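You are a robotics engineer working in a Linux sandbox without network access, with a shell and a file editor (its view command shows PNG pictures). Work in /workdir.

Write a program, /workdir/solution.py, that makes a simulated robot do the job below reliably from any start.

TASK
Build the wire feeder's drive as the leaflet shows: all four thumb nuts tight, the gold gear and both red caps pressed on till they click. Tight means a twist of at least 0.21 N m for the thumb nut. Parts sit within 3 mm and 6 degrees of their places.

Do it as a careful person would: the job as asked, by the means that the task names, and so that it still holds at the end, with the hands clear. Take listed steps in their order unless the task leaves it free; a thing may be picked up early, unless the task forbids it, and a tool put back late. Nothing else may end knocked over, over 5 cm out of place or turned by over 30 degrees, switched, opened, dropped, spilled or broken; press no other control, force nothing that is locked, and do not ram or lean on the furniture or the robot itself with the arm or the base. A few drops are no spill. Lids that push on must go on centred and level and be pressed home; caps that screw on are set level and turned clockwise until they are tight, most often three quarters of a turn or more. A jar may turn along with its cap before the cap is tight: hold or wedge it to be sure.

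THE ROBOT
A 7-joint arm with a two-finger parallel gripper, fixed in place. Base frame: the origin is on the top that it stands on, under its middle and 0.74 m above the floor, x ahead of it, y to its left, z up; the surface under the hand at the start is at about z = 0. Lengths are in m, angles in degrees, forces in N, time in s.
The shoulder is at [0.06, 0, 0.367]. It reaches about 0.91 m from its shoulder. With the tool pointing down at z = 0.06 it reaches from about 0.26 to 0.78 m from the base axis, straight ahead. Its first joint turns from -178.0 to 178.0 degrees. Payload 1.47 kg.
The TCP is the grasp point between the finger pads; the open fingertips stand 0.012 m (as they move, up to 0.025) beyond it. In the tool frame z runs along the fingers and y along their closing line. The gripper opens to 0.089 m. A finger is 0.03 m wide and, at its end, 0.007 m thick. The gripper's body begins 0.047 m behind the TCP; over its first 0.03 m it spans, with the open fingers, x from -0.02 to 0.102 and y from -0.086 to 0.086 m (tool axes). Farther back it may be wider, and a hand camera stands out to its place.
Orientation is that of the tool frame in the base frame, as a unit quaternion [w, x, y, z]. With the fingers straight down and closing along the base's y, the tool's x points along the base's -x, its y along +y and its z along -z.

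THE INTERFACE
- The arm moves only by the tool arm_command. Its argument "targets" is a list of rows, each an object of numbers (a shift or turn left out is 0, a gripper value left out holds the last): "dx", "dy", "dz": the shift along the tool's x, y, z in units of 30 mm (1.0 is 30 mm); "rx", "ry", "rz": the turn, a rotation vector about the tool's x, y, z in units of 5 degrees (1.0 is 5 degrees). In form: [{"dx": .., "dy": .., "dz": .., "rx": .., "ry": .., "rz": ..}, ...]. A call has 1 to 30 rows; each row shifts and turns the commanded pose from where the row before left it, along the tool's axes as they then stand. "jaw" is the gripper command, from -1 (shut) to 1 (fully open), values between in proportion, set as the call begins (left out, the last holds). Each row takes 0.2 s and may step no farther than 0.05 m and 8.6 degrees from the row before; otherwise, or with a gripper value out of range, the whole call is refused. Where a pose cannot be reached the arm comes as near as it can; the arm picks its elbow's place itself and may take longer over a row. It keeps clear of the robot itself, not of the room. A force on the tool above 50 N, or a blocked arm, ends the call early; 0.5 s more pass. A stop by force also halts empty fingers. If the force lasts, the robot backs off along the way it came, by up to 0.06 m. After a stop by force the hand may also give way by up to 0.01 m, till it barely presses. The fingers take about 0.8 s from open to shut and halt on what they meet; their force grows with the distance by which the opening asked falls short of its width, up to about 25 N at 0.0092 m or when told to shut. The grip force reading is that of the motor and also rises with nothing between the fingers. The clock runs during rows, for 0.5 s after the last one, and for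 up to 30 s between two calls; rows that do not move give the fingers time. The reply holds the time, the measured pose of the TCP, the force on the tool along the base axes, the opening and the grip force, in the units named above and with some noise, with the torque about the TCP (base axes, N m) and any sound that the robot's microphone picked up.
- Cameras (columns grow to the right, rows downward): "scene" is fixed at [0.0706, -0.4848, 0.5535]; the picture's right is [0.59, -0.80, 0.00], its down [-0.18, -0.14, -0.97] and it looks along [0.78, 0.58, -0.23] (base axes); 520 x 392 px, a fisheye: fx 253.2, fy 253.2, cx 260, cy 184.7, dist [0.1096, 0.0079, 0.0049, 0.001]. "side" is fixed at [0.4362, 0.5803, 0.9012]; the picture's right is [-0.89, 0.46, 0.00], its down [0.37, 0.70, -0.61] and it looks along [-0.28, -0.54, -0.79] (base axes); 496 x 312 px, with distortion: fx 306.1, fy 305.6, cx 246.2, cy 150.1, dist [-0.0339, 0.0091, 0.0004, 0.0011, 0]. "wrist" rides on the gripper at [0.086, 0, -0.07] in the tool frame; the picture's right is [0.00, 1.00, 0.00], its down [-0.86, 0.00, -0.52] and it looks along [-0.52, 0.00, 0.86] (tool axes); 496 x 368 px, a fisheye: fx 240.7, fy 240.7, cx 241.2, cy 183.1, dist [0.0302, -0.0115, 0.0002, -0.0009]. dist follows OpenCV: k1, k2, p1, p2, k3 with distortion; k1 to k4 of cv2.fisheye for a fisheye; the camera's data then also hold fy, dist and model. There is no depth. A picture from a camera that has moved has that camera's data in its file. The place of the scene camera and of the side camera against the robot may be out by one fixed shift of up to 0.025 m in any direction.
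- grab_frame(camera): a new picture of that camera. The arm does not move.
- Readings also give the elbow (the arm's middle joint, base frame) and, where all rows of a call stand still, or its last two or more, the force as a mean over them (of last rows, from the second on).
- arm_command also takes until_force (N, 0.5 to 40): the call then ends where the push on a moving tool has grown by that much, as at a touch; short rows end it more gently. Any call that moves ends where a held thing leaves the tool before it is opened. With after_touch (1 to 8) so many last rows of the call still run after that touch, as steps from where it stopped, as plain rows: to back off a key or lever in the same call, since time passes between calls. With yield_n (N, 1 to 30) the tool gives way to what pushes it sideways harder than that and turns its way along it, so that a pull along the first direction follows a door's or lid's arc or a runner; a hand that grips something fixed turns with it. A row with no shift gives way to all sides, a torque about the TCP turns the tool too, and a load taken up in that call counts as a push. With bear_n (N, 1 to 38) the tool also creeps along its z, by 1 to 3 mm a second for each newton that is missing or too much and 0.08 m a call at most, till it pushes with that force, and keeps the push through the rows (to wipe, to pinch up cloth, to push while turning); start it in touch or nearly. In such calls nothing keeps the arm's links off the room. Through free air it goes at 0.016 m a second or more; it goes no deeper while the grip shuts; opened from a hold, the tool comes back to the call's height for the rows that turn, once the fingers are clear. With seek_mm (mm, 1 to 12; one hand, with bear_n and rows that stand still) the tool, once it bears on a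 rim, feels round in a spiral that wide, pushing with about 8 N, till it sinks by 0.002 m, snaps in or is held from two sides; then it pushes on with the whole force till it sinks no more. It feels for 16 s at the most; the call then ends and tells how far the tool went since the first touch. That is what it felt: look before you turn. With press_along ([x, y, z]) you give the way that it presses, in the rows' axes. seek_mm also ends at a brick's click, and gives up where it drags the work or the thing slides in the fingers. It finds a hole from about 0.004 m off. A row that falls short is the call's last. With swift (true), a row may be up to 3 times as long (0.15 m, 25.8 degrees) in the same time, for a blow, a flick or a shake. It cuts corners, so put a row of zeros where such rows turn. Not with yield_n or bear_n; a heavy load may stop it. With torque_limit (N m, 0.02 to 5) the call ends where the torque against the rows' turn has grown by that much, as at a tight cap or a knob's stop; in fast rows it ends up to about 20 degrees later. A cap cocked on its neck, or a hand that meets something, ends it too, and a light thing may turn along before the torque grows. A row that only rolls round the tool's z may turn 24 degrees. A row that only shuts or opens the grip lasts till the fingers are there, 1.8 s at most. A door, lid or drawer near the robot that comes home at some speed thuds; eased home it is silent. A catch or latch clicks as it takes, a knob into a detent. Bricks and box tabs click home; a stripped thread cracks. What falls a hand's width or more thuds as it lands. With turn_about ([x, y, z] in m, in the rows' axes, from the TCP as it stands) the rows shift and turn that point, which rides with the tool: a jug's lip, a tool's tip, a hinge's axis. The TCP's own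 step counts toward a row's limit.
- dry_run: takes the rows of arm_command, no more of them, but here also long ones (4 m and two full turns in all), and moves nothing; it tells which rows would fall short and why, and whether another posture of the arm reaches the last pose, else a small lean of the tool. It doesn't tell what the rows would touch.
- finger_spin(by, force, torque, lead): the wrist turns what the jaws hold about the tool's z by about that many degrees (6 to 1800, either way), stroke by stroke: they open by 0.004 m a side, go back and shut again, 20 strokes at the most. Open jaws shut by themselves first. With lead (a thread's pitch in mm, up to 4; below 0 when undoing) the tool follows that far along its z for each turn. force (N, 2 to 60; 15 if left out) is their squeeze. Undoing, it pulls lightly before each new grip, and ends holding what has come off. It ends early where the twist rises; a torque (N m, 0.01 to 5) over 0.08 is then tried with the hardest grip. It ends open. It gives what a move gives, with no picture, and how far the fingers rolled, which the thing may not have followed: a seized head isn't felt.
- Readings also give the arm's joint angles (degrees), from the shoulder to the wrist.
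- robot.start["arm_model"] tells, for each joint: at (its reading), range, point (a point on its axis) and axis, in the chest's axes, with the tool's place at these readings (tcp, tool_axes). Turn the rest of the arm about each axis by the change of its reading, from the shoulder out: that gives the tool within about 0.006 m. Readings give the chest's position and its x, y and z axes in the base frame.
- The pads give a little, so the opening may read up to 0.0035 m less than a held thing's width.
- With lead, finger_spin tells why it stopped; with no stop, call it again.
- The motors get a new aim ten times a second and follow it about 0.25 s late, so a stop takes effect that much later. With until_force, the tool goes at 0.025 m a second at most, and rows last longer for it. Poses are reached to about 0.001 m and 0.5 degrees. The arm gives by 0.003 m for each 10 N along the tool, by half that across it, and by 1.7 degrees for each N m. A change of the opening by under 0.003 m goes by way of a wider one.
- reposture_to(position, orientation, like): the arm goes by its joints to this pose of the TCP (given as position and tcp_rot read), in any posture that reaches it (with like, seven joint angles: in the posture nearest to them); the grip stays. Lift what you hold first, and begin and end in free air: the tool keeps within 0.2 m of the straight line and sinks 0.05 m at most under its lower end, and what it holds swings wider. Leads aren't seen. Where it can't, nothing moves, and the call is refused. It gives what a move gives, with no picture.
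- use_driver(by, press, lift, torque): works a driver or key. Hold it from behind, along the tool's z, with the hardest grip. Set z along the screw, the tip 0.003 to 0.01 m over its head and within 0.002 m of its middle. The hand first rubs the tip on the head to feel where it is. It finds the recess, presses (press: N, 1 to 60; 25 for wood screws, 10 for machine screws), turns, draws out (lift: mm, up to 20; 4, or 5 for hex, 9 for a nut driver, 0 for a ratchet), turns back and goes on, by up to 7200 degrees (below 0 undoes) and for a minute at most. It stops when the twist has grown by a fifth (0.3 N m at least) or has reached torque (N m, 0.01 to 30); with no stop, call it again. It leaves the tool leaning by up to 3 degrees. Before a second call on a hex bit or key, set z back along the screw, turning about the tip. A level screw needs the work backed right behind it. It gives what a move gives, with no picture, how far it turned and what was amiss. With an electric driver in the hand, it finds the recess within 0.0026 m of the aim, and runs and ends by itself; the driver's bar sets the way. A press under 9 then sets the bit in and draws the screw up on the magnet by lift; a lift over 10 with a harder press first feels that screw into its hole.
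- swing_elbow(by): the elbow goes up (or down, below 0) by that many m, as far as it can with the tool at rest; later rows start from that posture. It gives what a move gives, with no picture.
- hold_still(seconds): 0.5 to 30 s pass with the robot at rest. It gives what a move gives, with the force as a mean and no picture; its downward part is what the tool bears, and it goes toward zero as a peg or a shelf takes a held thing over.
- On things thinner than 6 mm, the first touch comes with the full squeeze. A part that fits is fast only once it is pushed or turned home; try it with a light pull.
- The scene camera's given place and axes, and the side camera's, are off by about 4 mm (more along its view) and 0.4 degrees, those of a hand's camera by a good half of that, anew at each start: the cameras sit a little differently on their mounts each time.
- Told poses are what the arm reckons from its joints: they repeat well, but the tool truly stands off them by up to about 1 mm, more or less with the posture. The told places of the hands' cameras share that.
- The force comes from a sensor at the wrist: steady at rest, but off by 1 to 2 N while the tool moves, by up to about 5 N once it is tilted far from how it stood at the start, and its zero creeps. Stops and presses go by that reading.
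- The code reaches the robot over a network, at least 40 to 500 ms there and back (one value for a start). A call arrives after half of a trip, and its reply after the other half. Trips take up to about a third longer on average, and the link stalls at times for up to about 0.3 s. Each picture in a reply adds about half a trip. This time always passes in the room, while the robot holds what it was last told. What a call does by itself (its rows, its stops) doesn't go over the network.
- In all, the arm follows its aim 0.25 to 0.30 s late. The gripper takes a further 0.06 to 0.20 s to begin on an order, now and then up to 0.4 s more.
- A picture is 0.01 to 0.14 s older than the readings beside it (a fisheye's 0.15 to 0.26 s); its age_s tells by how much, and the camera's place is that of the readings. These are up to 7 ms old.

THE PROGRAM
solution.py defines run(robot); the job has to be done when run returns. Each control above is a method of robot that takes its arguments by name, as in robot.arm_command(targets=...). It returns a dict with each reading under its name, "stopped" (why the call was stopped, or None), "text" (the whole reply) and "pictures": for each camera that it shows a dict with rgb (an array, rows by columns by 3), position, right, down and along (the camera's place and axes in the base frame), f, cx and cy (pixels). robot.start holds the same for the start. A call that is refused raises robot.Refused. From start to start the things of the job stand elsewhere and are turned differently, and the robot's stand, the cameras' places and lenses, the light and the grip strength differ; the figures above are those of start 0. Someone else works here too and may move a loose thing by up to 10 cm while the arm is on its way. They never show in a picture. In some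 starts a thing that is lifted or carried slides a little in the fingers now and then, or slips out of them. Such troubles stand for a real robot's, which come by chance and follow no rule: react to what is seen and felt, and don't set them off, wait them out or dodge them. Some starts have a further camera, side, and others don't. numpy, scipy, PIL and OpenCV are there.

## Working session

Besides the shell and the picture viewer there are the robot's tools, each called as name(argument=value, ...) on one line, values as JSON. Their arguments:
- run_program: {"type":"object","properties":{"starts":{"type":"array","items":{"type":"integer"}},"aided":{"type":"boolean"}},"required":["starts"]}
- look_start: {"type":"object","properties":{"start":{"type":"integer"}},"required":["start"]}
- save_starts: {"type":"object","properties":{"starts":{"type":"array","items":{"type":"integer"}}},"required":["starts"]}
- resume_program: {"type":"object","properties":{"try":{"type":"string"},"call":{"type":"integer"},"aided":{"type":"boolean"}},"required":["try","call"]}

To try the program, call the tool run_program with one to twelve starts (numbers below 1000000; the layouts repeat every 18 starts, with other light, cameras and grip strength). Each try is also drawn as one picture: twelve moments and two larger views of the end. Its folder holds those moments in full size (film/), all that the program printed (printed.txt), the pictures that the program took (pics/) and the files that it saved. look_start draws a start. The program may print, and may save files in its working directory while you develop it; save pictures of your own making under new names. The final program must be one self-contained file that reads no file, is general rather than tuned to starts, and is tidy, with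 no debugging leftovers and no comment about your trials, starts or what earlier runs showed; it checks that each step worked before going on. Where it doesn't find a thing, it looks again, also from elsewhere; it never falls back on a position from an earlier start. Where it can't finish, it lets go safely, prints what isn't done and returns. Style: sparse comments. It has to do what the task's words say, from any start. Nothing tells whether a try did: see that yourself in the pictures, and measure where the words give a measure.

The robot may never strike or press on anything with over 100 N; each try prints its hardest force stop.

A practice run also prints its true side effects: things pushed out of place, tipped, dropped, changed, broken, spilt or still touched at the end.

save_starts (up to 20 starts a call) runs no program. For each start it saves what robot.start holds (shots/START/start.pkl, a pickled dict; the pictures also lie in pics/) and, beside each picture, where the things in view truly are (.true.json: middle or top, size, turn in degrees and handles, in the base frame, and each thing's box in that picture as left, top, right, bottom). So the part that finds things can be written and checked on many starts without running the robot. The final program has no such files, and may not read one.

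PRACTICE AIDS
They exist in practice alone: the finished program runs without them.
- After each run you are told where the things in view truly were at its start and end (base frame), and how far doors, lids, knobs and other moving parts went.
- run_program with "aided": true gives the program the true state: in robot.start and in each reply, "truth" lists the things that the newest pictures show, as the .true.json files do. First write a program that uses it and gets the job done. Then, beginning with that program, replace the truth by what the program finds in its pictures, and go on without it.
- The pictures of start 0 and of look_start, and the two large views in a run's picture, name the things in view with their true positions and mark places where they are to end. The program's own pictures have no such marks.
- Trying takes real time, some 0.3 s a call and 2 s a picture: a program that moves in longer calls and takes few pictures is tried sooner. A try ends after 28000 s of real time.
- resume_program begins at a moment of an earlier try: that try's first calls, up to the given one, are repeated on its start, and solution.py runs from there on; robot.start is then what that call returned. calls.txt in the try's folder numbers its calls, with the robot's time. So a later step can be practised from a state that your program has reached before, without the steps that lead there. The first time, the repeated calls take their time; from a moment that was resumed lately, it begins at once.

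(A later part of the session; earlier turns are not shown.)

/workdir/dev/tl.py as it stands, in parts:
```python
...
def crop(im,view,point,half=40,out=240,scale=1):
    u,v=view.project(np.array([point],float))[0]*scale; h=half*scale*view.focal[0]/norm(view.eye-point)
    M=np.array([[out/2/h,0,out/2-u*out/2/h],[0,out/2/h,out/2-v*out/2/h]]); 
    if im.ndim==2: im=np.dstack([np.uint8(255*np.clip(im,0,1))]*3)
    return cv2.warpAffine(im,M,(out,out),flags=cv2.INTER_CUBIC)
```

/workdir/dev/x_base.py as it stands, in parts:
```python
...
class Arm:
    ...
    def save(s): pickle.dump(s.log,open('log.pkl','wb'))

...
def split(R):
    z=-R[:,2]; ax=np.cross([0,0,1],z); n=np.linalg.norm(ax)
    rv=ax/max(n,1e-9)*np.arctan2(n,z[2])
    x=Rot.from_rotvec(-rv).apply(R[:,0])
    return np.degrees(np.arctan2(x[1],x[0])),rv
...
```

run_program(starts=[222,223,224,225,226,227,228,229,230,231,232,233])

```text
start 222: the program ran to its end; ended at 1281 s after 473 calls; force stops 0; side effects: none; picture: runs/053_start222/film.png
truly, at the start (base frame, m): inlet guide middle [0.564, 0.089, 0.02], turned -48.0 degrees; middle guide middle [0.695, 0.291, 0.02], turned 140.0 degrees; outlet guide middle [0.149, -0.255, 0.02], turned 19.0 degrees; roll gear middle [0.508, 0.282, 0.014], turned -165.0 degrees; grooved roll middle [0.661, 0.349, 0.006], turned 107.0 degrees; pressure arm middle [0.732, 0.415, 0.019], turned -25.0 degrees; pressure roll middle [0.674, 0.143, 0.006], turned -21.0 degrees; roll gear middle [0.443, -0.017, 0.014], turned 2.0 degrees; grooved roll middle [0.553, 0.026, 0.006], turned 9.0 degrees; pressure arm middle [0.208, -0.074, 0.019], turned 16.0 degrees; pressure roll middle [0.347, -0.219, 0.006], turned -18.0 degrees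; drive gear middle [0.575, 0.521, 0.012], turned -125.0 degrees; roll cap middle [0.358, 0.304, 0.008], turned 104.0 degrees; thumb nut middle [0.543, 0.232, 0.009], turned 146.0 degrees; thumb nut middle [0.614, 0.213, 0.009], turned -132.0 degrees; roll cap middle [0.224, -0.164, 0.008], turned -140.0 degrees
truly, at the end (base frame, m): inlet guide middle [0.456, 0.162, 0.058], turned -135.0 degrees; middle guide middle [0.405, 0.111, 0.058], turned 46.0 degrees; outlet guide middle [0.354, 0.06, 0.058], turned -135.0 degrees; roll gear middle [0.367, 0.101, 0.06], turned -180.0 degrees; grooved roll middle [0.368, 0.101, 0.068], turned 10.0 degrees; pressure arm middle [0.469, 0.132, 0.065], turned -157.0 degrees; pressure roll middle [0.443, 0.121, 0.068], turned -77.0 degrees; roll gear middle [0.415, 0.149, 0.06], turned 28.0 degrees; grooved roll middle [0.415, 0.15, 0.068], turned 104.0 degrees; pressure arm middle [0.384, 0.047, 0.065], turned 67.0 degrees; pressure roll middle [0.395, 0.072, 0.068], turned -29.0 degrees; drive gear middle [0.376, 0.14, 0.058], turned -152.0 degrees; roll cap middle [0.443, 0.121, 0.082], turned 79.0 degrees; thumb nut middle [0.415, 0.149, 0.083], turned -66.0 degrees; thumb nut middle [0.493, 0.142, 0.07], turned 19.0 degrees; roll cap middle [0.395, 0.073, 0.082], turned -25.0 degrees
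The drive is built.

start 223: the program ran to its end; ended at 1446 s after 597 calls; force stops 0; side effects: none; picture: runs/053_start223/film.png
truly, at the start (base frame, m): inlet guide middle [0.325, 0.399, 0.02], turned -41.0 degrees; middle guide middle [0.449, 0.284, 0.02], turned 10.0 degrees; outlet guide middle [0.297, -0.176, 0.02], turned -82.0 degrees; roll gear middle [0.179, 0.258, 0.014], turned 82.0 degrees; grooved roll middle [0.303, 0.519, 0.006], turned -92.0 degrees; pressure arm middle [0.416, 0.048, 0.019], turned -6.0 degrees; pressure roll middle [0.299, 0.329, 0.006], turned 153.0 degrees; roll gear middle [0.518, -0.28, 0.014], turned -74.0 degrees; grooved roll middle [0.38, -0.34, 0.006], turned -94.0 degrees; pressure arm middle [0.397, 0.13, 0.019], turned 116.0 degrees; pressure roll middle [0.314, -0.05, 0.006], turned 71.0 degrees; drive gear middle [0.31, 0.26, 0.012], turned -90.0 degrees; roll cap middle [0.071, 0.405, 0.008], turned 41.0 degrees; thumb nut middle [0.231, 0.475, 0.009], turned 177.0 degrees; thumb nut middle [0.161, 0.359, 0.009], turned 143.0 degrees; roll cap middle [0.365, -0.288, 0.008], turned -27.0 degrees
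truly, at the end (base frame, m): inlet guide middle [0.258, 0.187, 0.058], turned -90.0 degrees; middle guide middle [0.258, 0.115, 0.058], turned -90.0 degrees; outlet guide middle [0.258, 0.043, 0.058], turned -90.0 degrees; roll gear middle [0.238, 0.149, 0.06], turned 131.0 degrees; grooved roll middle [0.238, 0.149, 0.068], turned 177.0 degrees; pressure arm middle [0.288, 0.175, 0.065], turned -111.0 degrees; pressure roll middle [0.278, 0.081, 0.068], turned 137.0 degrees; roll gear middle [0.238, 0.081, 0.06], turned 19.0 degrees; grooved roll middle [0.238, 0.082, 0.068], turned 27.0 degrees; pressure arm middle [0.288, 0.055, 0.065], turned 112.0 degrees; pressure roll middle [0.278, 0.15, 0.068], turned 121.0 degrees; drive gear middle [0.217, 0.115, 0.058], turned -100.0 degrees; roll cap middle [0.278, 0.149, 0.082], turned -89.0 degrees; thumb nut middle [0.298, 0.031, 0.07], turned -162.0 degrees; thumb nut middle [0.238, 0.149, 0.083], turned 152.0 degrees; roll cap middle [0.278, 0.081, 0.082], turned 32.0 degrees
Trying again: the inlet guide slid in the fingers.
Trying again: the roll gear slid in the fingers.
Trying again: the roll gear isn't where it was.
Trying again: the red cap slipped out of the fingers.
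The drive is built.

start 224: the program ran to its end; ended at 1052 s after 461 calls; force stops 0; side effects: none; picture: runs/053_start224/film.png
truly, at the start (base frame, m): inlet guide middle [0.487, -0.083, 0.02], turned -38.0 degrees; middle guide middle [0.404, -0.083, 0.02], turned -25.0 degrees; outlet guide middle [0.01, -0.427, 0.02], turned -143.0 degrees; roll gear middle [0.514, 0.179, 0.014], turned 134.0 degrees; grooved roll middle [0.416, 0.235, 0.006], turned 15.0 degrees; pressure arm middle [0.398, 0.019, 0.019], turned 82.0 degrees; pressure roll middle [0.386, 0.123, 0.006], turned 33.0 degrees; roll gear middle [0.155, -0.254, 0.014], turned -163.0 degrees; grooved roll middle [0.158, -0.49, 0.006], turned -171.0 degrees; pressure arm middle [0.16, -0.173, 0.019], turned -51.0 degrees; pressure roll middle [0.289, -0.222, 0.006], turned 10.0 degrees; drive gear middle [0.418, -0.16, 0.012], turned 165.0 degrees; roll cap middle [0.195, 0.164, 0.008], turned 97.0 degrees; thumb nut middle [0.474, 0.115, 0.009], turned -85.0 degrees; thumb nut middle [0.533, 0.08, 0.009], turned -2.0 degrees; roll cap middle [0.272, -0.339, 0.008], turned 160.0 degrees
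truly, at the end (base frame, m): inlet guide middle [0.315, -0.05, 0.058], turned -135.0 degrees; middle guide middle [0.264, -0.102, 0.058], turned 45.0 degrees; outlet guide middle [0.213, -0.152, 0.058], turned -135.0 degrees; roll gear middle [0.225, -0.111, 0.06], turned 76.0 degrees; grooved roll middle [0.273, -0.063, 0.068], turned -51.0 degrees; pressure arm middle [0.328, -0.08, 0.065], turned -157.0 degrees; pressure roll middle [0.254, -0.14, 0.068], turned 7.0 degrees; roll gear middle [0.273, -0.063, 0.06], turned -109.0 degrees; grooved roll middle [0.225, -0.112, 0.068], turned -104.0 degrees; pressure arm middle [0.243, -0.165, 0.065], turned 67.0 degrees; pressure roll middle [0.302, -0.091, 0.068], turned 34.0 degrees; drive gear middle [0.234, -0.072, 0.058], turned 160.0 degrees; roll cap middle [0.254, -0.139, 0.082], turned 11.0 degrees; thumb nut middle [0.226, -0.111, 0.083], turned -37.0 degrees; thumb nut middle [0.233, -0.189, 0.07], turned -13.0 degrees; roll cap middle [0.302, -0.091, 0.082], turned -155.0 degrees
Trying again: the fingers didn't get the roll gear.
The drive is built.

start 225: the program ran to its end; ended at 1118 s after 459 calls; force stops 0; side effects: none; picture: runs/053_start225/film.png
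truly, at the start (base frame, m): inlet guide middle [0.37, 0.004, 0.02], turned -50.0 degrees; middle guide middle [0.334, -0.029, 0.02], turned -117.0 degrees; outlet guide middle [0.104, -0.587, 0.02], turned 145.0 degrees; roll gear middle [0.442, -0.079, 0.014], turned -68.0 degrees; grooved roll middle [0.563, 0.18, 0.006], turned 41.0 degrees; pressure arm middle [0.262, 0.144, 0.019], turned -16.0 degrees; pressure roll middle [0.376, -0.236, 0.006], turned -145.0 degrees; roll gear middle [0.016, -0.429, 0.014], turned -50.0 degrees; grooved roll middle [0.079, -0.284, 0.006], turned 50.0 degrees; pressure arm middle [0.103, -0.371, 0.019], turned 43.0 degrees; pressure roll middle [0.322, -0.285, 0.006], turned -146.0 degrees; drive gear middle [0.503, 0.085, 0.012], turned 124.0 degrees; roll cap middle [0.358, -0.168, 0.008], turned 97.0 degrees; thumb nut middle [0.558, 0.059, 0.009], turned -46.0 degrees; thumb nut middle [0.387, 0.066, 0.009], turned -73.0 degrees; roll cap middle [-0.128, -0.492, 0.008], turned -122.0 degrees
truly, at the end (base frame, m): inlet guide middle [0.279, -0.085, 0.058], turned -134.0 degrees; middle guide middle [0.228, -0.136, 0.058], turned -136.0 degrees; outlet guide middle [0.177, -0.187, 0.058], turned -135.0 degrees; roll gear middle [0.238, -0.098, 0.06], turned -83.0 degrees; grooved roll middle [0.19, -0.147, 0.068], turned 6.0 degrees; pressure arm middle [0.207, -0.2, 0.065], turned 67.0 degrees; pressure roll middle [0.218, -0.174, 0.068], turned -90.0 degrees; roll gear middle [0.19, -0.147, 0.06], turned 6.0 degrees; grooved roll middle [0.238, -0.098, 0.068], turned 25.0 degrees; pressure arm middle [0.292, -0.116, 0.065], turned -156.0 degrees; pressure roll middle [0.267, -0.127, 0.068], turned -91.0 degrees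; drive gear middle [0.199, -0.107, 0.058], turned 80.0 degrees; roll cap middle [0.267, -0.127, 0.082], turned 92.0 degrees; thumb nut middle [0.316, -0.105, 0.07], turned -69.0 degrees; thumb nut middle [0.19, -0.146, 0.083], turned -56.0 degrees; roll cap middle [0.218, -0.174, 0.082], turned -97.0 degrees
Trying again: the outlet guide slid in the fingers.
Trying again: the outlet guide slipped out of the fingers.
The drive is built.

start 226: the program ran to its end; ended at 1249 s after 549 calls; force stops 0; side effects: none; picture: runs/053_start226/film.png
truly, at the start (base frame, m): inlet guide middle [0.588, 0.108, 0.02], turned -12.0 degrees; middle guide middle [0.525, 0.112, 0.02], turned 103.0 degrees; outlet guide middle [0.014, -0.208, 0.02], turned 38.0 degrees; roll gear middle [0.504, 0.049, 0.014], turned -3.0 degrees; grooved roll middle [0.602, 0.196, 0.006], turned 66.0 degrees; pressure arm middle [0.473, -0.066, 0.019], turned 154.0 degrees; pressure roll middle [0.173, 0.093, 0.006], turned 125.0 degrees; roll gear middle [0.29, -0.292, 0.014], turned -87.0 degrees; grooved roll middle [0.063, -0.448, 0.006], turned 107.0 degrees; pressure arm middle [0.128, -0.152, 0.019], turned -135.0 degrees; pressure roll middle [0.355, -0.193, 0.006], turned 166.0 degrees; drive gear middle [0.508, 0.244, 0.012], turned 44.0 degrees; roll cap middle [0.453, 0.3, 0.008], turned 24.0 degrees; thumb nut middle [0.414, 0.093, 0.009], turned 145.0 degrees; thumb nut middle [0.393, 0.141, 0.009], turned -59.0 degrees; roll cap middle [0.188, -0.386, 0.008], turned 167.0 degrees
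truly, at the end (base frame, m): inlet guide middle [0.35, -0.015, 0.058], turned -134.0 degrees; middle guide middle [0.299, -0.066, 0.058], turned 45.0 degrees; outlet guide middle [0.248, -0.117, 0.058], turned -136.0 degrees; roll gear middle [0.261, -0.076, 0.06], turned -38.0 degrees; grooved roll middle [0.309, -0.029, 0.068], turned 149.0 degrees; pressure arm middle [0.363, -0.045, 0.065], turned -156.0 degrees; pressure roll middle [0.29, -0.104, 0.068], turned 170.0 degrees; roll gear middle [0.309, -0.028, 0.06], turned -31.0 degrees; grooved roll middle [0.262, -0.076, 0.068], turned 142.0 degrees; pressure arm middle [0.279, -0.13, 0.065], turned 67.0 degrees; pressure roll middle [0.338, -0.056, 0.068], turned -158.0 degrees; drive gear middle [0.27, -0.037, 0.058], turned 8.0 degrees; roll cap middle [0.29, -0.104, 0.082], turned 10.0 degrees; thumb nut middle [0.309, -0.028, 0.083], turned -98.0 degrees; thumb nut middle [0.387, -0.035, 0.07], turned 140.0 degrees; roll cap middle [0.338, -0.056, 0.082], turned -139.0 degrees
Trying again: the drive gear isn't where it was.
Trying again: the pressure arm slipped out of the fingers.
Trying again: the thumb nut slipped out of the fingers.
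The drive is built.

start 227: the program ran to its end; ended at 998 s after 408 calls; force stops 0; side effects: none; picture: runs/053_start227/film.png
truly, at the start (base frame, m): inlet guide middle [0.221, 0.405, 0.02], turned 94.0 degrees; middle guide middle [0.221, 0.452, 0.02], turned 91.0 degrees; outlet guide middle [0.424, 0.241, 0.02], turned 44.0 degrees; roll gear middle [0.262, 0.535, 0.014], turned -3.0 degrees; grooved roll middle [0.137, 0.554, 0.006], turned 162.0 degrees; pressure arm middle [0.126, 0.26, 0.019], turned -76.0 degrees; pressure roll middle [0.481, 0.456, 0.006], turned -124.0 degrees; roll gear middle [0.449, -0.229, 0.014], turned -107.0 degrees; grooved roll middle [0.195, -0.115, 0.006], turned 43.0 degrees; pressure arm middle [0.33, 0.003, 0.019], turned 59.0 degrees; pressure roll middle [0.421, 0.006, 0.006], turned -87.0 degrees; drive gear middle [0.35, 0.356, 0.012], turned -134.0 degrees; roll cap middle [0.157, 0.396, 0.008], turned 79.0 degrees; thumb nut middle [0.029, 0.362, 0.009], turned 149.0 degrees; thumb nut middle [0.352, 0.282, 0.009], turned 171.0 degrees; roll cap middle [0.379, -0.148, 0.008], turned 111.0 degrees
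truly, at the end (base frame, m): inlet guide middle [0.258, 0.287, 0.058], turned -90.0 degrees; middle guide middle [0.258, 0.215, 0.058], turned 90.0 degrees; outlet guide middle [0.258, 0.143, 0.058], turned -90.0 degrees; roll gear middle [0.238, 0.249, 0.06], turned 17.0 degrees; grooved roll middle [0.238, 0.249, 0.068], turned -177.0 degrees; pressure arm middle [0.288, 0.275, 0.065], turned -112.0 degrees; pressure roll middle [0.279, 0.181, 0.068], turned -154.0 degrees; roll gear middle [0.238, 0.181, 0.06], turned -36.0 degrees; grooved roll middle [0.239, 0.181, 0.068], turned 65.0 degrees; pressure arm middle [0.288, 0.155, 0.065], turned 111.0 degrees; pressure roll middle [0.278, 0.249, 0.068], turned -37.0 degrees; drive gear middle [0.217, 0.215, 0.058], turned -135.0 degrees; roll cap middle [0.278, 0.25, 0.082], turned 50.0 degrees; thumb nut middle [0.238, 0.181, 0.083], turned 156.0 degrees; thumb nut middle [0.238, 0.249, 0.083], turned 167.0 degrees; roll cap middle [0.278, 0.181, 0.082], turned -178.0 degrees
The drive is built.

start 228: the program ran to its end; ended at 1131 s after 494 calls; force stops 0; side effects: none; picture: runs/053_start228/film.png
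truly, at the start (base frame, m): inlet guide middle [0.081, 0.75, 0.02], turned -108.0 degrees; middle guide middle [0.352, 0.399, 0.02], turned 5.0 degrees; outlet guide middle [0.269, 0.057, 0.02], turned 143.0 degrees; roll gear middle [0.161, 0.498, 0.014], turned -94.0 degrees; grooved roll middle [0.116, 0.427, 0.006], turned 54.0 degrees; pressure arm middle [0.406, 0.506, 0.019], turned 4.0 degrees; pressure roll middle [0.167, 0.651, 0.006], turned 133.0 degrees; roll gear middle [0.379, -0.045, 0.014], turned -21.0 degrees; grooved roll middle [0.224, -0.13, 0.006], turned 158.0 degrees; pressure arm middle [0.446, 0.256, 0.019], turned -97.0 degrees; pressure roll middle [0.463, 0.039, 0.006], turned -121.0 degrees; drive gear middle [0.291, 0.171, 0.012], turned 169.0 degrees; roll cap middle [0.249, 0.637, 0.008], turned -9.0 degrees; thumb nut middle [0.306, 0.462, 0.009], turned -84.0 degrees; thumb nut middle [0.267, 0.56, 0.009], turned -81.0 degrees; roll cap middle [0.453, -0.076, 0.008], turned 74.0 degrees
truly, at the end (base frame, m): inlet guide middle [0.258, 0.387, 0.058], turned -90.0 degrees; middle guide middle [0.258, 0.315, 0.058], turned 90.0 degrees; outlet guide middle [0.258, 0.243, 0.058], turned -90.0 degrees; roll gear middle [0.238, 0.349, 0.06], turned -153.0 degrees; grooved roll middle [0.238, 0.349, 0.068], turned 132.0 degrees; pressure arm middle [0.288, 0.255, 0.065], turned 112.0 degrees; pressure roll middle [0.278, 0.349, 0.068], turned -177.0 degrees; roll gear middle [0.238, 0.281, 0.06], turned 45.0 degrees; grooved roll middle [0.239, 0.281, 0.068], turned -171.0 degrees; pressure arm middle [0.289, 0.375, 0.065], turned -111.0 degrees; pressure roll middle [0.278, 0.281, 0.068], turned 8.0 degrees; drive gear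 middle [0.216, 0.315, 0.058], turned -131.0 degrees; roll cap middle [0.279, 0.349, 0.082], turned -9.0 degrees; thumb nut middle [0.238, 0.349, 0.083], turned 72.0 degrees; thumb nut middle [0.298, 0.399, 0.07], turned 72.0 degrees; roll cap middle [0.278, 0.281, 0.082], turned 124.0 degrees
Trying again: the drive gear isn't where it was.
Trying again: the pressure arm slipped out of the fingers.
Trying again: the grooved roll slipped out of the fingers.
Trying again: the pressure roll slipped out of the fingers.
Trying again: the arm fell short of its aim.
Trying again: the pressure roll can't be gripped where it lies.
The drive is built.

start 229: the program ran to its end; ended at 1349 s after 534 calls; force stops 0; side effects: none; picture: runs/053_start229/film.png
truly, at the start (base frame, m): inlet guide middle [0.509, 0.018, 0.02], turned 41.0 degrees; middle guide middle [0.565, -0.036, 0.02], turned 54.0 degrees; outlet guide middle [0.217, -0.155, 0.02], turned 32.0 degrees; roll gear middle [0.648, 0.324, 0.014], turned -122.0 degrees; grooved roll middle [0.402, 0.167, 0.006], turned -124.0 degrees; pressure arm middle [0.425, 0.311, 0.019], turned 142.0 degrees; pressure roll middle [0.577, 0.056, 0.006], turned -98.0 degrees; roll gear middle [0.335, -0.222, 0.014], turned 43.0 degrees; grooved roll middle [0.015, -0.325, 0.006], turned 159.0 degrees; pressure arm middle [0.288, -0.41, 0.019], turned 135.0 degrees; pressure roll middle [0.39, -0.16, 0.006], turned 151.0 degrees; drive gear middle [0.584, 0.226, 0.012], turned 87.0 degrees; roll cap middle [0.441, -0.069, 0.008], turned 79.0 degrees; thumb nut middle [0.52, 0.131, 0.009], turned 98.0 degrees; thumb nut middle [0.497, -0.08, 0.009], turned 88.0 degrees; roll cap middle [0.274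, -0.257, 0.008], turned -156.0 degrees
truly, at the end (base frame, m): inlet guide middle [0.385, 0.02, 0.058], turned -135.0 degrees; middle guide middle [0.334, -0.03, 0.058], turned -135.0 degrees; outlet guide middle [0.284, -0.081, 0.058], turned -136.0 degrees; roll gear middle [0.297, -0.041, 0.06], turned 163.0 degrees; grooved roll middle [0.345, 0.008, 0.068], turned 175.0 degrees; pressure arm middle [0.399, -0.01, 0.065], turned -157.0 degrees; pressure roll middle [0.325, -0.068, 0.068], turned -151.0 degrees; roll gear middle [0.345, 0.008, 0.06], turned 88.0 degrees; grooved roll middle [0.297, -0.041, 0.068], turned -76.0 degrees; pressure arm middle [0.314, -0.094, 0.065], turned 67.0 degrees; pressure roll middle [0.373, -0.02, 0.068], turned 176.0 degrees; drive gear middle [0.305, -0.001, 0.058], turned 22.0 degrees; roll cap middle [0.373, -0.021, 0.082], turned 84.0 degrees; thumb nut middle [0.422, 0.001, 0.07], turned 143.0 degrees; thumb nut middle [0.344, 0.008, 0.083], turned -170.0 degrees; roll cap middle [0.324, -0.069, 0.082], turned -121.0 degrees
Trying again: the middle guide slid in the fingers.
Trying again: the pressure arm slid in the fingers.
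Trying again: the pressure arm slipped out of the fingers.
The drive is built.

start 230: the program ran to its end; ended at 1033 s after 429 calls; force stops 0; side effects: none; picture: runs/053_start230/film.png
truly, at the start (base frame, m): inlet guide middle [0.429, 0.0, 0.02], turned 103.0 degrees; middle guide middle [0.503, 0.024, 0.02], turned -20.0 degrees; outlet guide middle [0.205, -0.282, 0.02], turned 88.0 degrees; roll gear middle [0.381, 0.044, 0.014], turned -137.0 degrees; grooved roll middle [0.496, 0.133, 0.006], turned -153.0 degrees; pressure arm middle [0.534, 0.233, 0.019], turned 125.0 degrees; pressure roll middle [0.188, 0.143, 0.006], turned -54.0 degrees; roll gear middle [0.079, -0.358, 0.014], turned -130.0 degrees; grooved roll middle [0.257, -0.464, 0.006], turned 138.0 degrees; pressure arm middle [0.398, -0.113, 0.019], turned 105.0 degrees; pressure roll middle [-0.011, -0.291, 0.006], turned 144.0 degrees; drive gear middle [0.338, -0.301, 0.012], turned -133.0 degrees; roll cap middle [0.393, -0.241, 0.008], turned 22.0 degrees; thumb nut middle [0.472, -0.094, 0.009], turned -76.0 degrees; thumb nut middle [0.472, 0.067, 0.009], turned -54.0 degrees; roll cap middle [0.036, -0.452, 0.008], turned -21.0 degrees
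truly, at the end (base frame, m): inlet guide middle [0.315, -0.05, 0.058], turned -135.0 degrees; middle guide middle [0.264, -0.101, 0.058], turned 45.0 degrees; outlet guide middle [0.213, -0.152, 0.058], turned -135.0 degrees; roll gear middle [0.273, -0.063, 0.06], turned -163.0 degrees; grooved roll middle [0.273, -0.064, 0.068], turned -108.0 degrees; pressure arm middle [0.242, -0.165, 0.065], turned 68.0 degrees; pressure roll middle [0.253, -0.139, 0.068], turned -61.0 degrees; roll gear middle [0.225, -0.111, 0.06], turned -75.0 degrees; grooved roll middle [0.225, -0.111, 0.068], turned 157.0 degrees; pressure arm middle [0.328, -0.08, 0.065], turned -157.0 degrees; pressure roll middle [0.302, -0.091, 0.068], turned -171.0 degrees; drive gear middle [0.234, -0.072, 0.058], turned -128.0 degrees; roll cap middle [0.302, -0.091, 0.082], turned 57.0 degrees; thumb nut middle [0.274, -0.063, 0.083], turned 19.0 degrees; thumb nut middle [0.351, -0.07, 0.07], turned 126.0 degrees; roll cap middle [0.253, -0.139, 0.082], turned 33.0 degrees
Trying again: the pressure arm isn't where it was.
The drive is built.

start 231: the program ran to its end; ended at 1072 s after 432 calls; force stops 0; side effects: none; picture: runs/053_start231/film.png
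truly, at the start (base frame, m): inlet guide middle [0.105, 0.338, 0.02], turned -89.0 degrees; middle guide middle [0.184, 0.107, 0.02], turned 39.0 degrees; outlet guide middle [0.478, 0.363, 0.02], turned -39.0 degrees; roll gear middle [0.057, 0.273, 0.014], turned -149.0 degrees; grooved roll middle [0.358, 0.105, 0.006], turned -127.0 degrees; pressure arm middle [0.161, 0.215, 0.019], turned 119.0 degrees; pressure roll middle [0.286, 0.421, 0.006], turned -87.0 degrees; roll gear middle [0.409, 0.43, 0.014], turned 35.0 degrees; grooved roll middle [0.69, 0.241, 0.006], turned 21.0 degrees; pressure arm middle [0.715, 0.414, 0.019], turned -44.0 degrees; pressure roll middle [0.645, 0.316, 0.006], turned 120.0 degrees; drive gear middle [0.211, 0.314, 0.012], turned 92.0 degrees; roll cap middle [0.234, 0.365, 0.008], turned -124.0 degrees; thumb nut middle [0.263, 0.14, 0.009], turned -173.0 degrees; thumb nut middle [0.232, 0.242, 0.009], turned 27.0 degrees; roll cap middle [0.635, 0.374, 0.008], turned 100.0 degrees
truly, at the end (base frame, m): inlet guide middle [0.313, 0.258, 0.058], turned 0.0 degrees; middle guide middle [0.385, 0.258, 0.058], turned 180.0 degrees; outlet guide middle [0.457, 0.258, 0.058], turned 0.0 degrees; roll gear middle [0.419, 0.238, 0.06], turned 161.0 degrees; grooved roll middle [0.351, 0.238, 0.068], turned -87.0 degrees; pressure arm middle [0.325, 0.288, 0.065], turned -22.0 degrees; pressure roll middle [0.351, 0.278, 0.068], turned -27.0 degrees; roll gear middle [0.351, 0.238, 0.06], turned 34.0 degrees; grooved roll middle [0.419, 0.237, 0.068], turned 121.0 degrees; pressure arm middle [0.445, 0.288, 0.065], turned -159.0 degrees; pressure roll middle [0.419, 0.278, 0.068], turned -179.0 degrees; drive gear middle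 [0.385, 0.216, 0.058], turned 62.0 degrees; roll cap middle [0.351, 0.278, 0.082], turned -135.0 degrees; thumb nut middle [0.419, 0.238, 0.083], turned -104.0 degrees; thumb nut middle [0.351, 0.238, 0.083], turned 159.0 degrees; roll cap middle [0.419, 0.279, 0.082], turned 122.0 degrees
Trying again: the fingers didn't get the pressure arm.
The drive is built.

start 232: the program ran to its end; ended at 1035 s after 461 calls; force stops 0; side effects: none; picture: runs/053_start232/film.png
truly, at the start (base frame, m): inlet guide middle [0.392, 0.05, 0.02], turned -146.0 degrees; middle guide middle [0.602, 0.212, 0.02], turned -110.0 degrees; outlet guide middle [0.214, -0.417, 0.02], turned 2.0 degrees; roll gear middle [0.469, 0.283, 0.014], turned -79.0 degrees; grooved roll middle [0.34, 0.221, 0.006], turned 175.0 degrees; pressure arm middle [0.263, 0.103, 0.019], turned 110.0 degrees; pressure roll middle [0.576, -0.008, 0.006], turned -66.0 degrees; roll gear middle [-0.058, -0.373, 0.014], turned -7.0 degrees; grooved roll middle [0.31, -0.288, 0.006], turned -58.0 degrees; pressure arm middle [0.197, -0.217, 0.019], turned -125.0 degrees; pressure roll middle [0.288, -0.208, 0.006], turned 135.0 degrees; drive gear middle [0.519, 0.127, 0.012], turned -60.0 degrees; roll cap middle [0.43, -0.064, 0.008], turned 12.0 degrees; thumb nut middle [0.417, 0.245, 0.009], turned 24.0 degrees; thumb nut middle [0.491, -0.014, 0.009], turned -98.0 degrees; roll cap middle [0.079, -0.228, 0.008], turned -102.0 degrees
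truly, at the end (base frame, m): inlet guide middle [0.35, -0.015, 0.058], turned -134.0 degrees; middle guide middle [0.299, -0.066, 0.058], turned -135.0 degrees; outlet guide middle [0.248, -0.116, 0.058], turned -134.0 degrees; roll gear middle [0.309, -0.028, 0.06], turned -73.0 degrees; grooved roll middle [0.262, -0.076, 0.068], turned 81.0 degrees; pressure arm middle [0.363, -0.045, 0.065], turned -157.0 degrees; pressure roll middle [0.289, -0.104, 0.068], turned -120.0 degrees; roll gear middle [0.261, -0.076, 0.06], turned 74.0 degrees; grooved roll middle [0.31, -0.028, 0.068], turned 60.0 degrees; pressure arm middle [0.278, -0.13, 0.065], turned 67.0 degrees; pressure roll middle [0.338, -0.056, 0.068], turned 171.0 degrees; drive gear middle [0.27, -0.037, 0.058], turned -85.0 degrees; roll cap middle [0.338, -0.056, 0.082], turned -4.0 degrees; thumb nut middle [0.261, -0.076, 0.083], turned 127.0 degrees; thumb nut middle [0.309, -0.028, 0.083], turned 25.0 degrees; roll cap middle [0.289, -0.104, 0.082], turned -118.0 degrees
The drive is built.

start 233: the program ran to its end; ended at 1247 s after 477 calls; force stops 0; side effects: none; picture: runs/053_start233/film.png
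truly, at the start (base frame, m): inlet guide middle [0.449, 0.186, 0.02], turned -86.0 degrees; middle guide middle [0.441, 0.139, 0.02], turned -61.0 degrees; outlet guide middle [0.405, 0.089, 0.02], turned -97.0 degrees; roll gear middle [0.086, 0.374, 0.014], turned 103.0 degrees; grooved roll middle [0.127, 0.265, 0.006], turned 128.0 degrees; pressure arm middle [0.427, 0.301, 0.019], turned -135.0 degrees; pressure roll middle [0.362, 0.167, 0.006], turned -1.0 degrees; roll gear middle [0.231, -0.13, 0.014], turned -113.0 degrees; grooved roll middle [0.302, -0.344, 0.006], turned 4.0 degrees; pressure arm middle [0.284, -0.251, 0.019], turned 25.0 degrees; pressure roll middle [0.43, -0.201, 0.006], turned 156.0 degrees; drive gear middle [0.117, 0.474, 0.012], turned 87.0 degrees; roll cap middle [0.26, 0.299, 0.008], turned -137.0 degrees; thumb nut middle [0.251, 0.491, 0.009], turned -18.0 degrees; thumb nut middle [0.105, 0.53, 0.009], turned 58.0 degrees; roll cap middle [0.413, -0.295, 0.008], turned -36.0 degrees
truly, at the end (base frame, m): inlet guide middle [0.258, 0.187, 0.058], turned -90.0 degrees; middle guide middle [0.258, 0.115, 0.058], turned -90.0 degrees; outlet guide middle [0.258, 0.043, 0.058], turned -91.0 degrees; roll gear middle [0.238, 0.081, 0.06], turned 73.0 degrees; grooved roll middle [0.238, 0.148, 0.068], turned -29.0 degrees; pressure arm middle [0.288, 0.175, 0.065], turned -112.0 degrees; pressure roll middle [0.278, 0.149, 0.068], turned -61.0 degrees; roll gear middle [0.238, 0.149, 0.06], turned -31.0 degrees; grooved roll middle [0.238, 0.081, 0.068], turned 134.0 degrees; pressure arm middle [0.288, 0.055, 0.065], turned 112.0 degrees; pressure roll middle [0.278, 0.08, 0.068], turned -134.0 degrees; drive gear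 middle [0.217, 0.115, 0.058], turned 87.0 degrees; roll cap middle [0.278, 0.149, 0.082], turned -167.0 degrees; thumb nut middle [0.298, 0.199, 0.07], turned -3.0 degrees; thumb nut middle [0.298, 0.031, 0.07], turned 22.0 degrees; roll cap middle [0.278, 0.08, 0.082], turned 24.0 degrees
Trying again: the pressure roll can't be gripped where it lies.
The drive is built.
```

```bash
cd /workdir && ls runs/053_start222/pics | tail -8; ls runs/053_start222/film; tail -12 runs/053_start222/calls.txt | cut -c1-200; tail -150 solution.py
```

```text
504_wrist.json
504_wrist.png
510_wrist.json
510_wrist.png
520_wrist.json
520_wrist.png
526_wrist.json
526_wrist.png
00_0s.png
01_38s.png
02_78s.png
03_127s.png
04_185s.png
05_260s.png
06_437s.png
07_608s.png
08_801s.png
09_944s.png
10_1103s.png
11_1281s.png
458 1258.8 s hold_still
459 1259.2 s grab_frame
460 1262.1 s arm_command
461 1265.0 s arm_command
462 1266.5 s arm_command
463 1271.3 s arm_command
464 1272.7 s hold_still
465 1273.1 s grab_frame
466 1275.7 s arm_command
467 1277.0 s arm_command
468 1279.5 s arm_command
469 1280.8 s arm_command
        x, support = fit([view], PLATE, lambda x, _: inv(view.pose) @ shift(*x[:3]) @ plate @ turn(z=x[3]),
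                         (2, 2, 2, 0.5), (5, 3, 2), screen.grown(1) + STAND)
        if support > 0.5:
            seat = shift(*x[:3]) @ plate @ turn(z=x[3]) @ inv(plate) @ seat
        return seat @ inv(load.pose)

    def lower(self, goal):
        """Lowers the part till it touches; tells how far over its seat that is."""
        arm = self.arm
        over = shift(z=arm.load.kind.travel + HOVER - 4) @ goal
        arm.follow([over] + line(over, shift(z=-5) @ goal, 10), until_force=5)
        return self.height(goal)

    def height(self, goal):
        return self.arm.pose[2, 3] - goal[2, 3]

    def insert(self, goal, rest=0.0):
        """Feels the part in till it rests that far over its seat."""
        arm, kind = self.arm, self.arm.load.kind
        self.lower(goal)
        for width in (3, 2, 4):
            if self.height(goal) < rest + SEATED:
                break
            if kind is ARM and self.height(goal) < PINS + 2:
                arm.follow([arm.aim @ turn(z=4 * np.sin(i * np.pi / 8)) for i in range(17)], bear_n=6)
            else:
                arm.press(10, seek_mm=width if self.height(goal) > kind.travel - 5 else 2)
            if self.height(goal) > rest + SEATED:
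                arm.follow([shift(z=2) @ arm.pose] + line(arm.pose, shift(z=-5 - self.height(goal)) @ arm.pose, 10),
                           until_force=5)
        return abs(self.height(goal) - rest) < SEATED

    def snap(self, goal):
        arm, kind = self.arm, self.arm.load.kind
        arm.clicked = False
        if self.lower(goal) > kind.travel - 5:
            arm.press(10, seek_mm=3)
        for force in (12, 18, 24):
            if not arm.clicked and self.height(goal) < kind.travel - 2:
                arm.press(force, 6)
        return arm.clicked

    def screw(self, goal):
        arm, width = self.arm, NUT.width
        back = arm.roll_room(-1)
        arm.roll(back, 0)
        goal = goal @ arm.load.pose @ turn(z=-back) @ inv(arm.load.pose)
        if not self.insert(goal, THREAD):
            return False
        height = THREAD - PITCH * arm.roll(arm.roll_room(1), 0, sink=1, torque_limit=0.12) / 360
        arm.load = None
        for _ in range(30):
            arm.roll(arm.roll_room(-1), width + RELEASE, sink=self.height(goal) - max(height, 0) - 3.5)
            angle = arm.roll_room(1)
            height -= PITCH * arm.roll(angle, width - 6, sink=PITCH * angle / 360, torque_limit=0.1) / 360
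            if arm.gap < width - 4:
                self.miss(NUT)
                raise Trouble("the thumb nut came off its stud")
            if arm.stopped and self.tighten():
                return height < 2.5
        return False

    def tighten(self):
        arm = self.arm
        arm.roll(max(arm.roll_room(-1), -90), NUT.width + RELEASE)
        slack = arm.twist
        arm.grip(0)
        arm.roll(min(arm.roll_room(1), 100), 0, step=4, torque_limit=TIGHTENING)
        return bool(arm.stopped) or abs(arm.twist - slack) > TIGHT

    def install(self, goal):
        arm, kind = self.arm, goal.kind
        seats = self.seats(goal)
        if not seats:
            raise Trouble(f"the {kind.name}'s place is out of reach")
        if reclaimed := self.reclaim(kind, seats[0]):
            self.strays.discard(kind)
        elif self.strays:
            self.persist(9, self.inspect)
            self.strays.clear()
        grip = seats[0] if reclaimed else self.fetch(kind, seats)
        if grip.seat is None:
            arm.move(shift(z=10) @ grip.before)
            self.set_down()
            return False
        tool = grip.tool if reclaimed and not self.lift_off() else self.line_up(grip.seat)
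        if not {NUT: self.screw, DRIVE_GEAR: self.snap, CAP: self.snap}.get(kind, self.insert)(tool):
            if arm.load and self.lift_off():
                self.fumbles.append(grip.seat @ inv(grip.held))
                raise Trouble(f"the {kind.name} didn't go home")
            self.doubts.append(kind)
        self.built.append(goal)
        self.let_go()
        return True

    def miss(self, kind):
        self.arm.load = None
        self.fallen.add(kind)
        self.leads.append(self.arm.pose[:3, 3])
        if norm((self.arm.pose - self.bench.plate)[:2, 3]) < 230:
            self.strays.add(kind)

    def recover(self):
        """Frees the hand after a step that went wrong."""
        arm = self.arm
        if arm.load and arm.holds:
            try:
                self.set_down()
            except self.troubles as trouble:
                print(f"Setting it down failed: {trouble}.")
        if arm.load and not arm.holds:
            self.miss(arm.load.kind)

    def persist(self, tries, task, *arguments):
        for attempt in range(tries):
            self.attempt = attempt
            try:
                if not self.arm.load and task(*arguments):
                    return True
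            except self.troubles as trouble:
                print(f"Trying again: {trouble}.")
            self.recover()
        return False

    def withdraw(self):
        """Leaves the hand empty and clear; a part that it still holds is put straight down."""
        arm = self.arm
        try:
            if arm.load:
                arm.feel(shift(z=-arm.aim[2, 3]) @ arm.aim, 4)
                self.let_go()
            arm.move(raised(arm.aim, 200))
        except self.troubles as trouble:
            print(f"The hand may not be clear: {trouble}.")

    def build(self):
        if self.persist(3, self.survey):
            for kind, place in STEPS:
                done = self.persist(18, self.install, Thing(kind, self.bench.plate @ place))
                while self.knocked:
                    self.refit(self.knocked.pop())
                if not done:
                    break
        self.withdraw()
        undone = self.doubts + [kind for kind, _ in STEPS[len(self.built):]]
        print(f"Not home: {', '.join(kind.name for kind in undone)}." if undone else "The drive is built.")


def run(robot):
    Job(robot).build()
```

View /workdir/runs/052_start218/film.png

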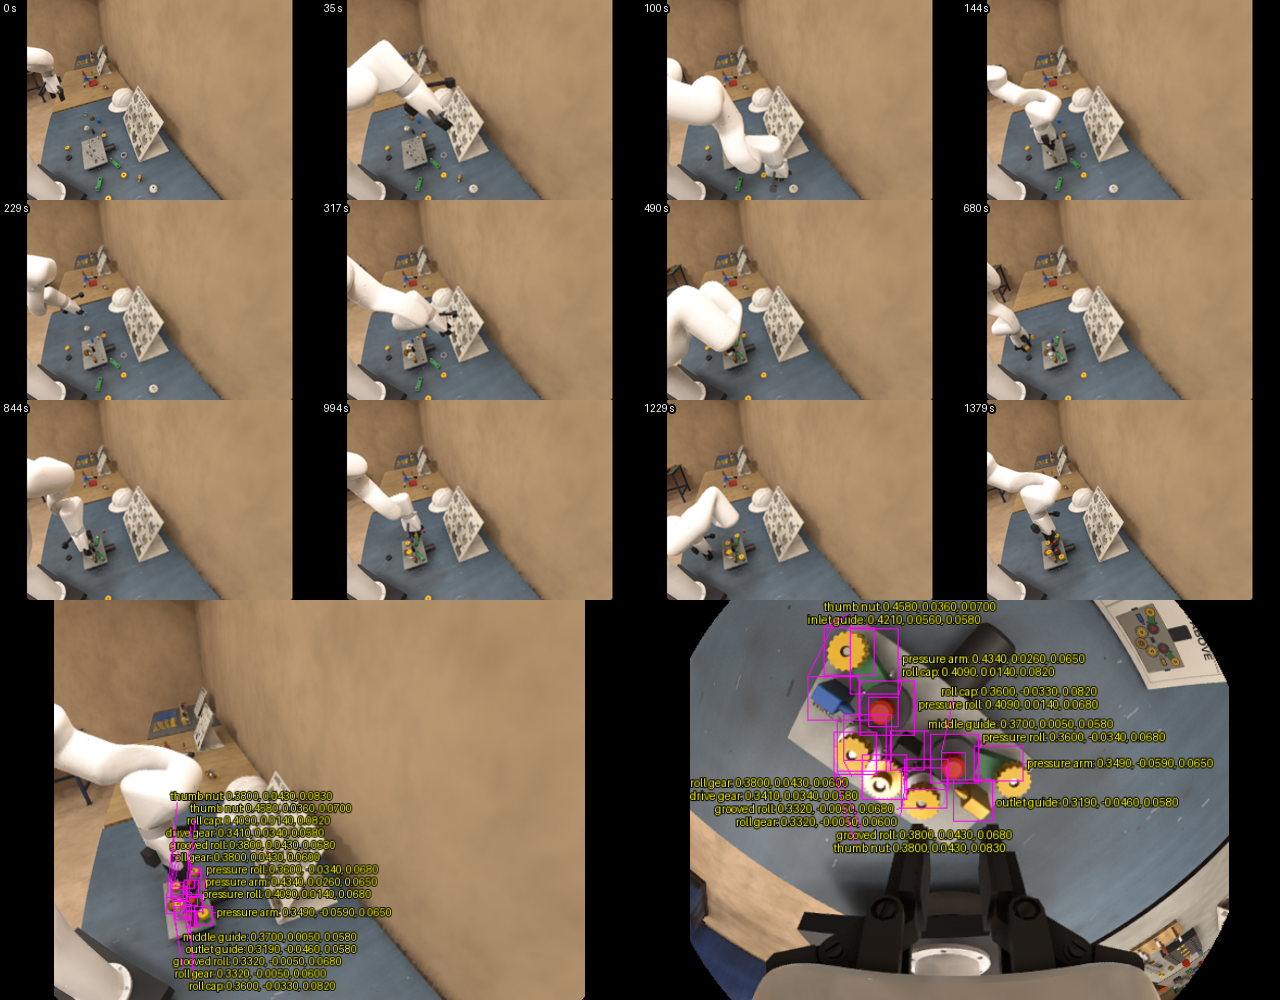

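```bash
cd /workdir && cat > /tmp/m.py <<'E'
import glob
from PIL import Image, ImageDraw
for b in ("052","053"):
    fs=sorted(glob.glob(f"runs/{b}_start*/film.png"))
    M=Image.new("RGB",(4*480,3*320))
    for i,f in enumerate(fs):
        im=Image.open(f).convert("RGB").crop((720,600,1200,920))
        ImageDraw.Draw(im).text((4,304),f.split("/")[1],fill="white")
        M.paste(im,(i%4*480,i//4*320))
    M.save(f"/tmp/end_{b}.png")
E
python3 /tmp/m.py; for d in runs/052_* runs/053_*; do cmp -s $d/solution.py solution.py || echo differs $d; done
cat runs/052_*/printed.txt runs/053_*/printed.txt | sed -E 's/the (inlet guide|middle guide|outlet guide|roll gear|grooved roll|pressure arm|pressure roll|drive gear|red cap|thumb nut)/X/' | sort | uniq -c
echo; grep -l "slipped out" runs/052_*/printed.txt runs/053_*/printed.txt | wc -l; grep -n "^TIGHT\|TIGHTENING =\|TIGHT," solution.py; grep -n "open(\|truth\|pickle\|imwrite\|np.save" solution.py
```

```text
      1 Setting it down failed: X slipped out of the fingers.
     24 The drive is built.
      1 Trying again: X came off its stud.
      2 Trying again: X can't be gripped where it lies.
      1 Trying again: X didn't go home.
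      7 Trying again: X isn't where it was.
      9 Trying again: X slid in the fingers.
     16 Trying again: X slipped out of the fingers.
      2 Trying again: the arm fell short of its aim.
      4 Trying again: the fingers didn't get X.

9
1337:THREAD, PITCH, TIGHT, TIGHTENING = 7.6, 1.25, 0.23, 0.29
```

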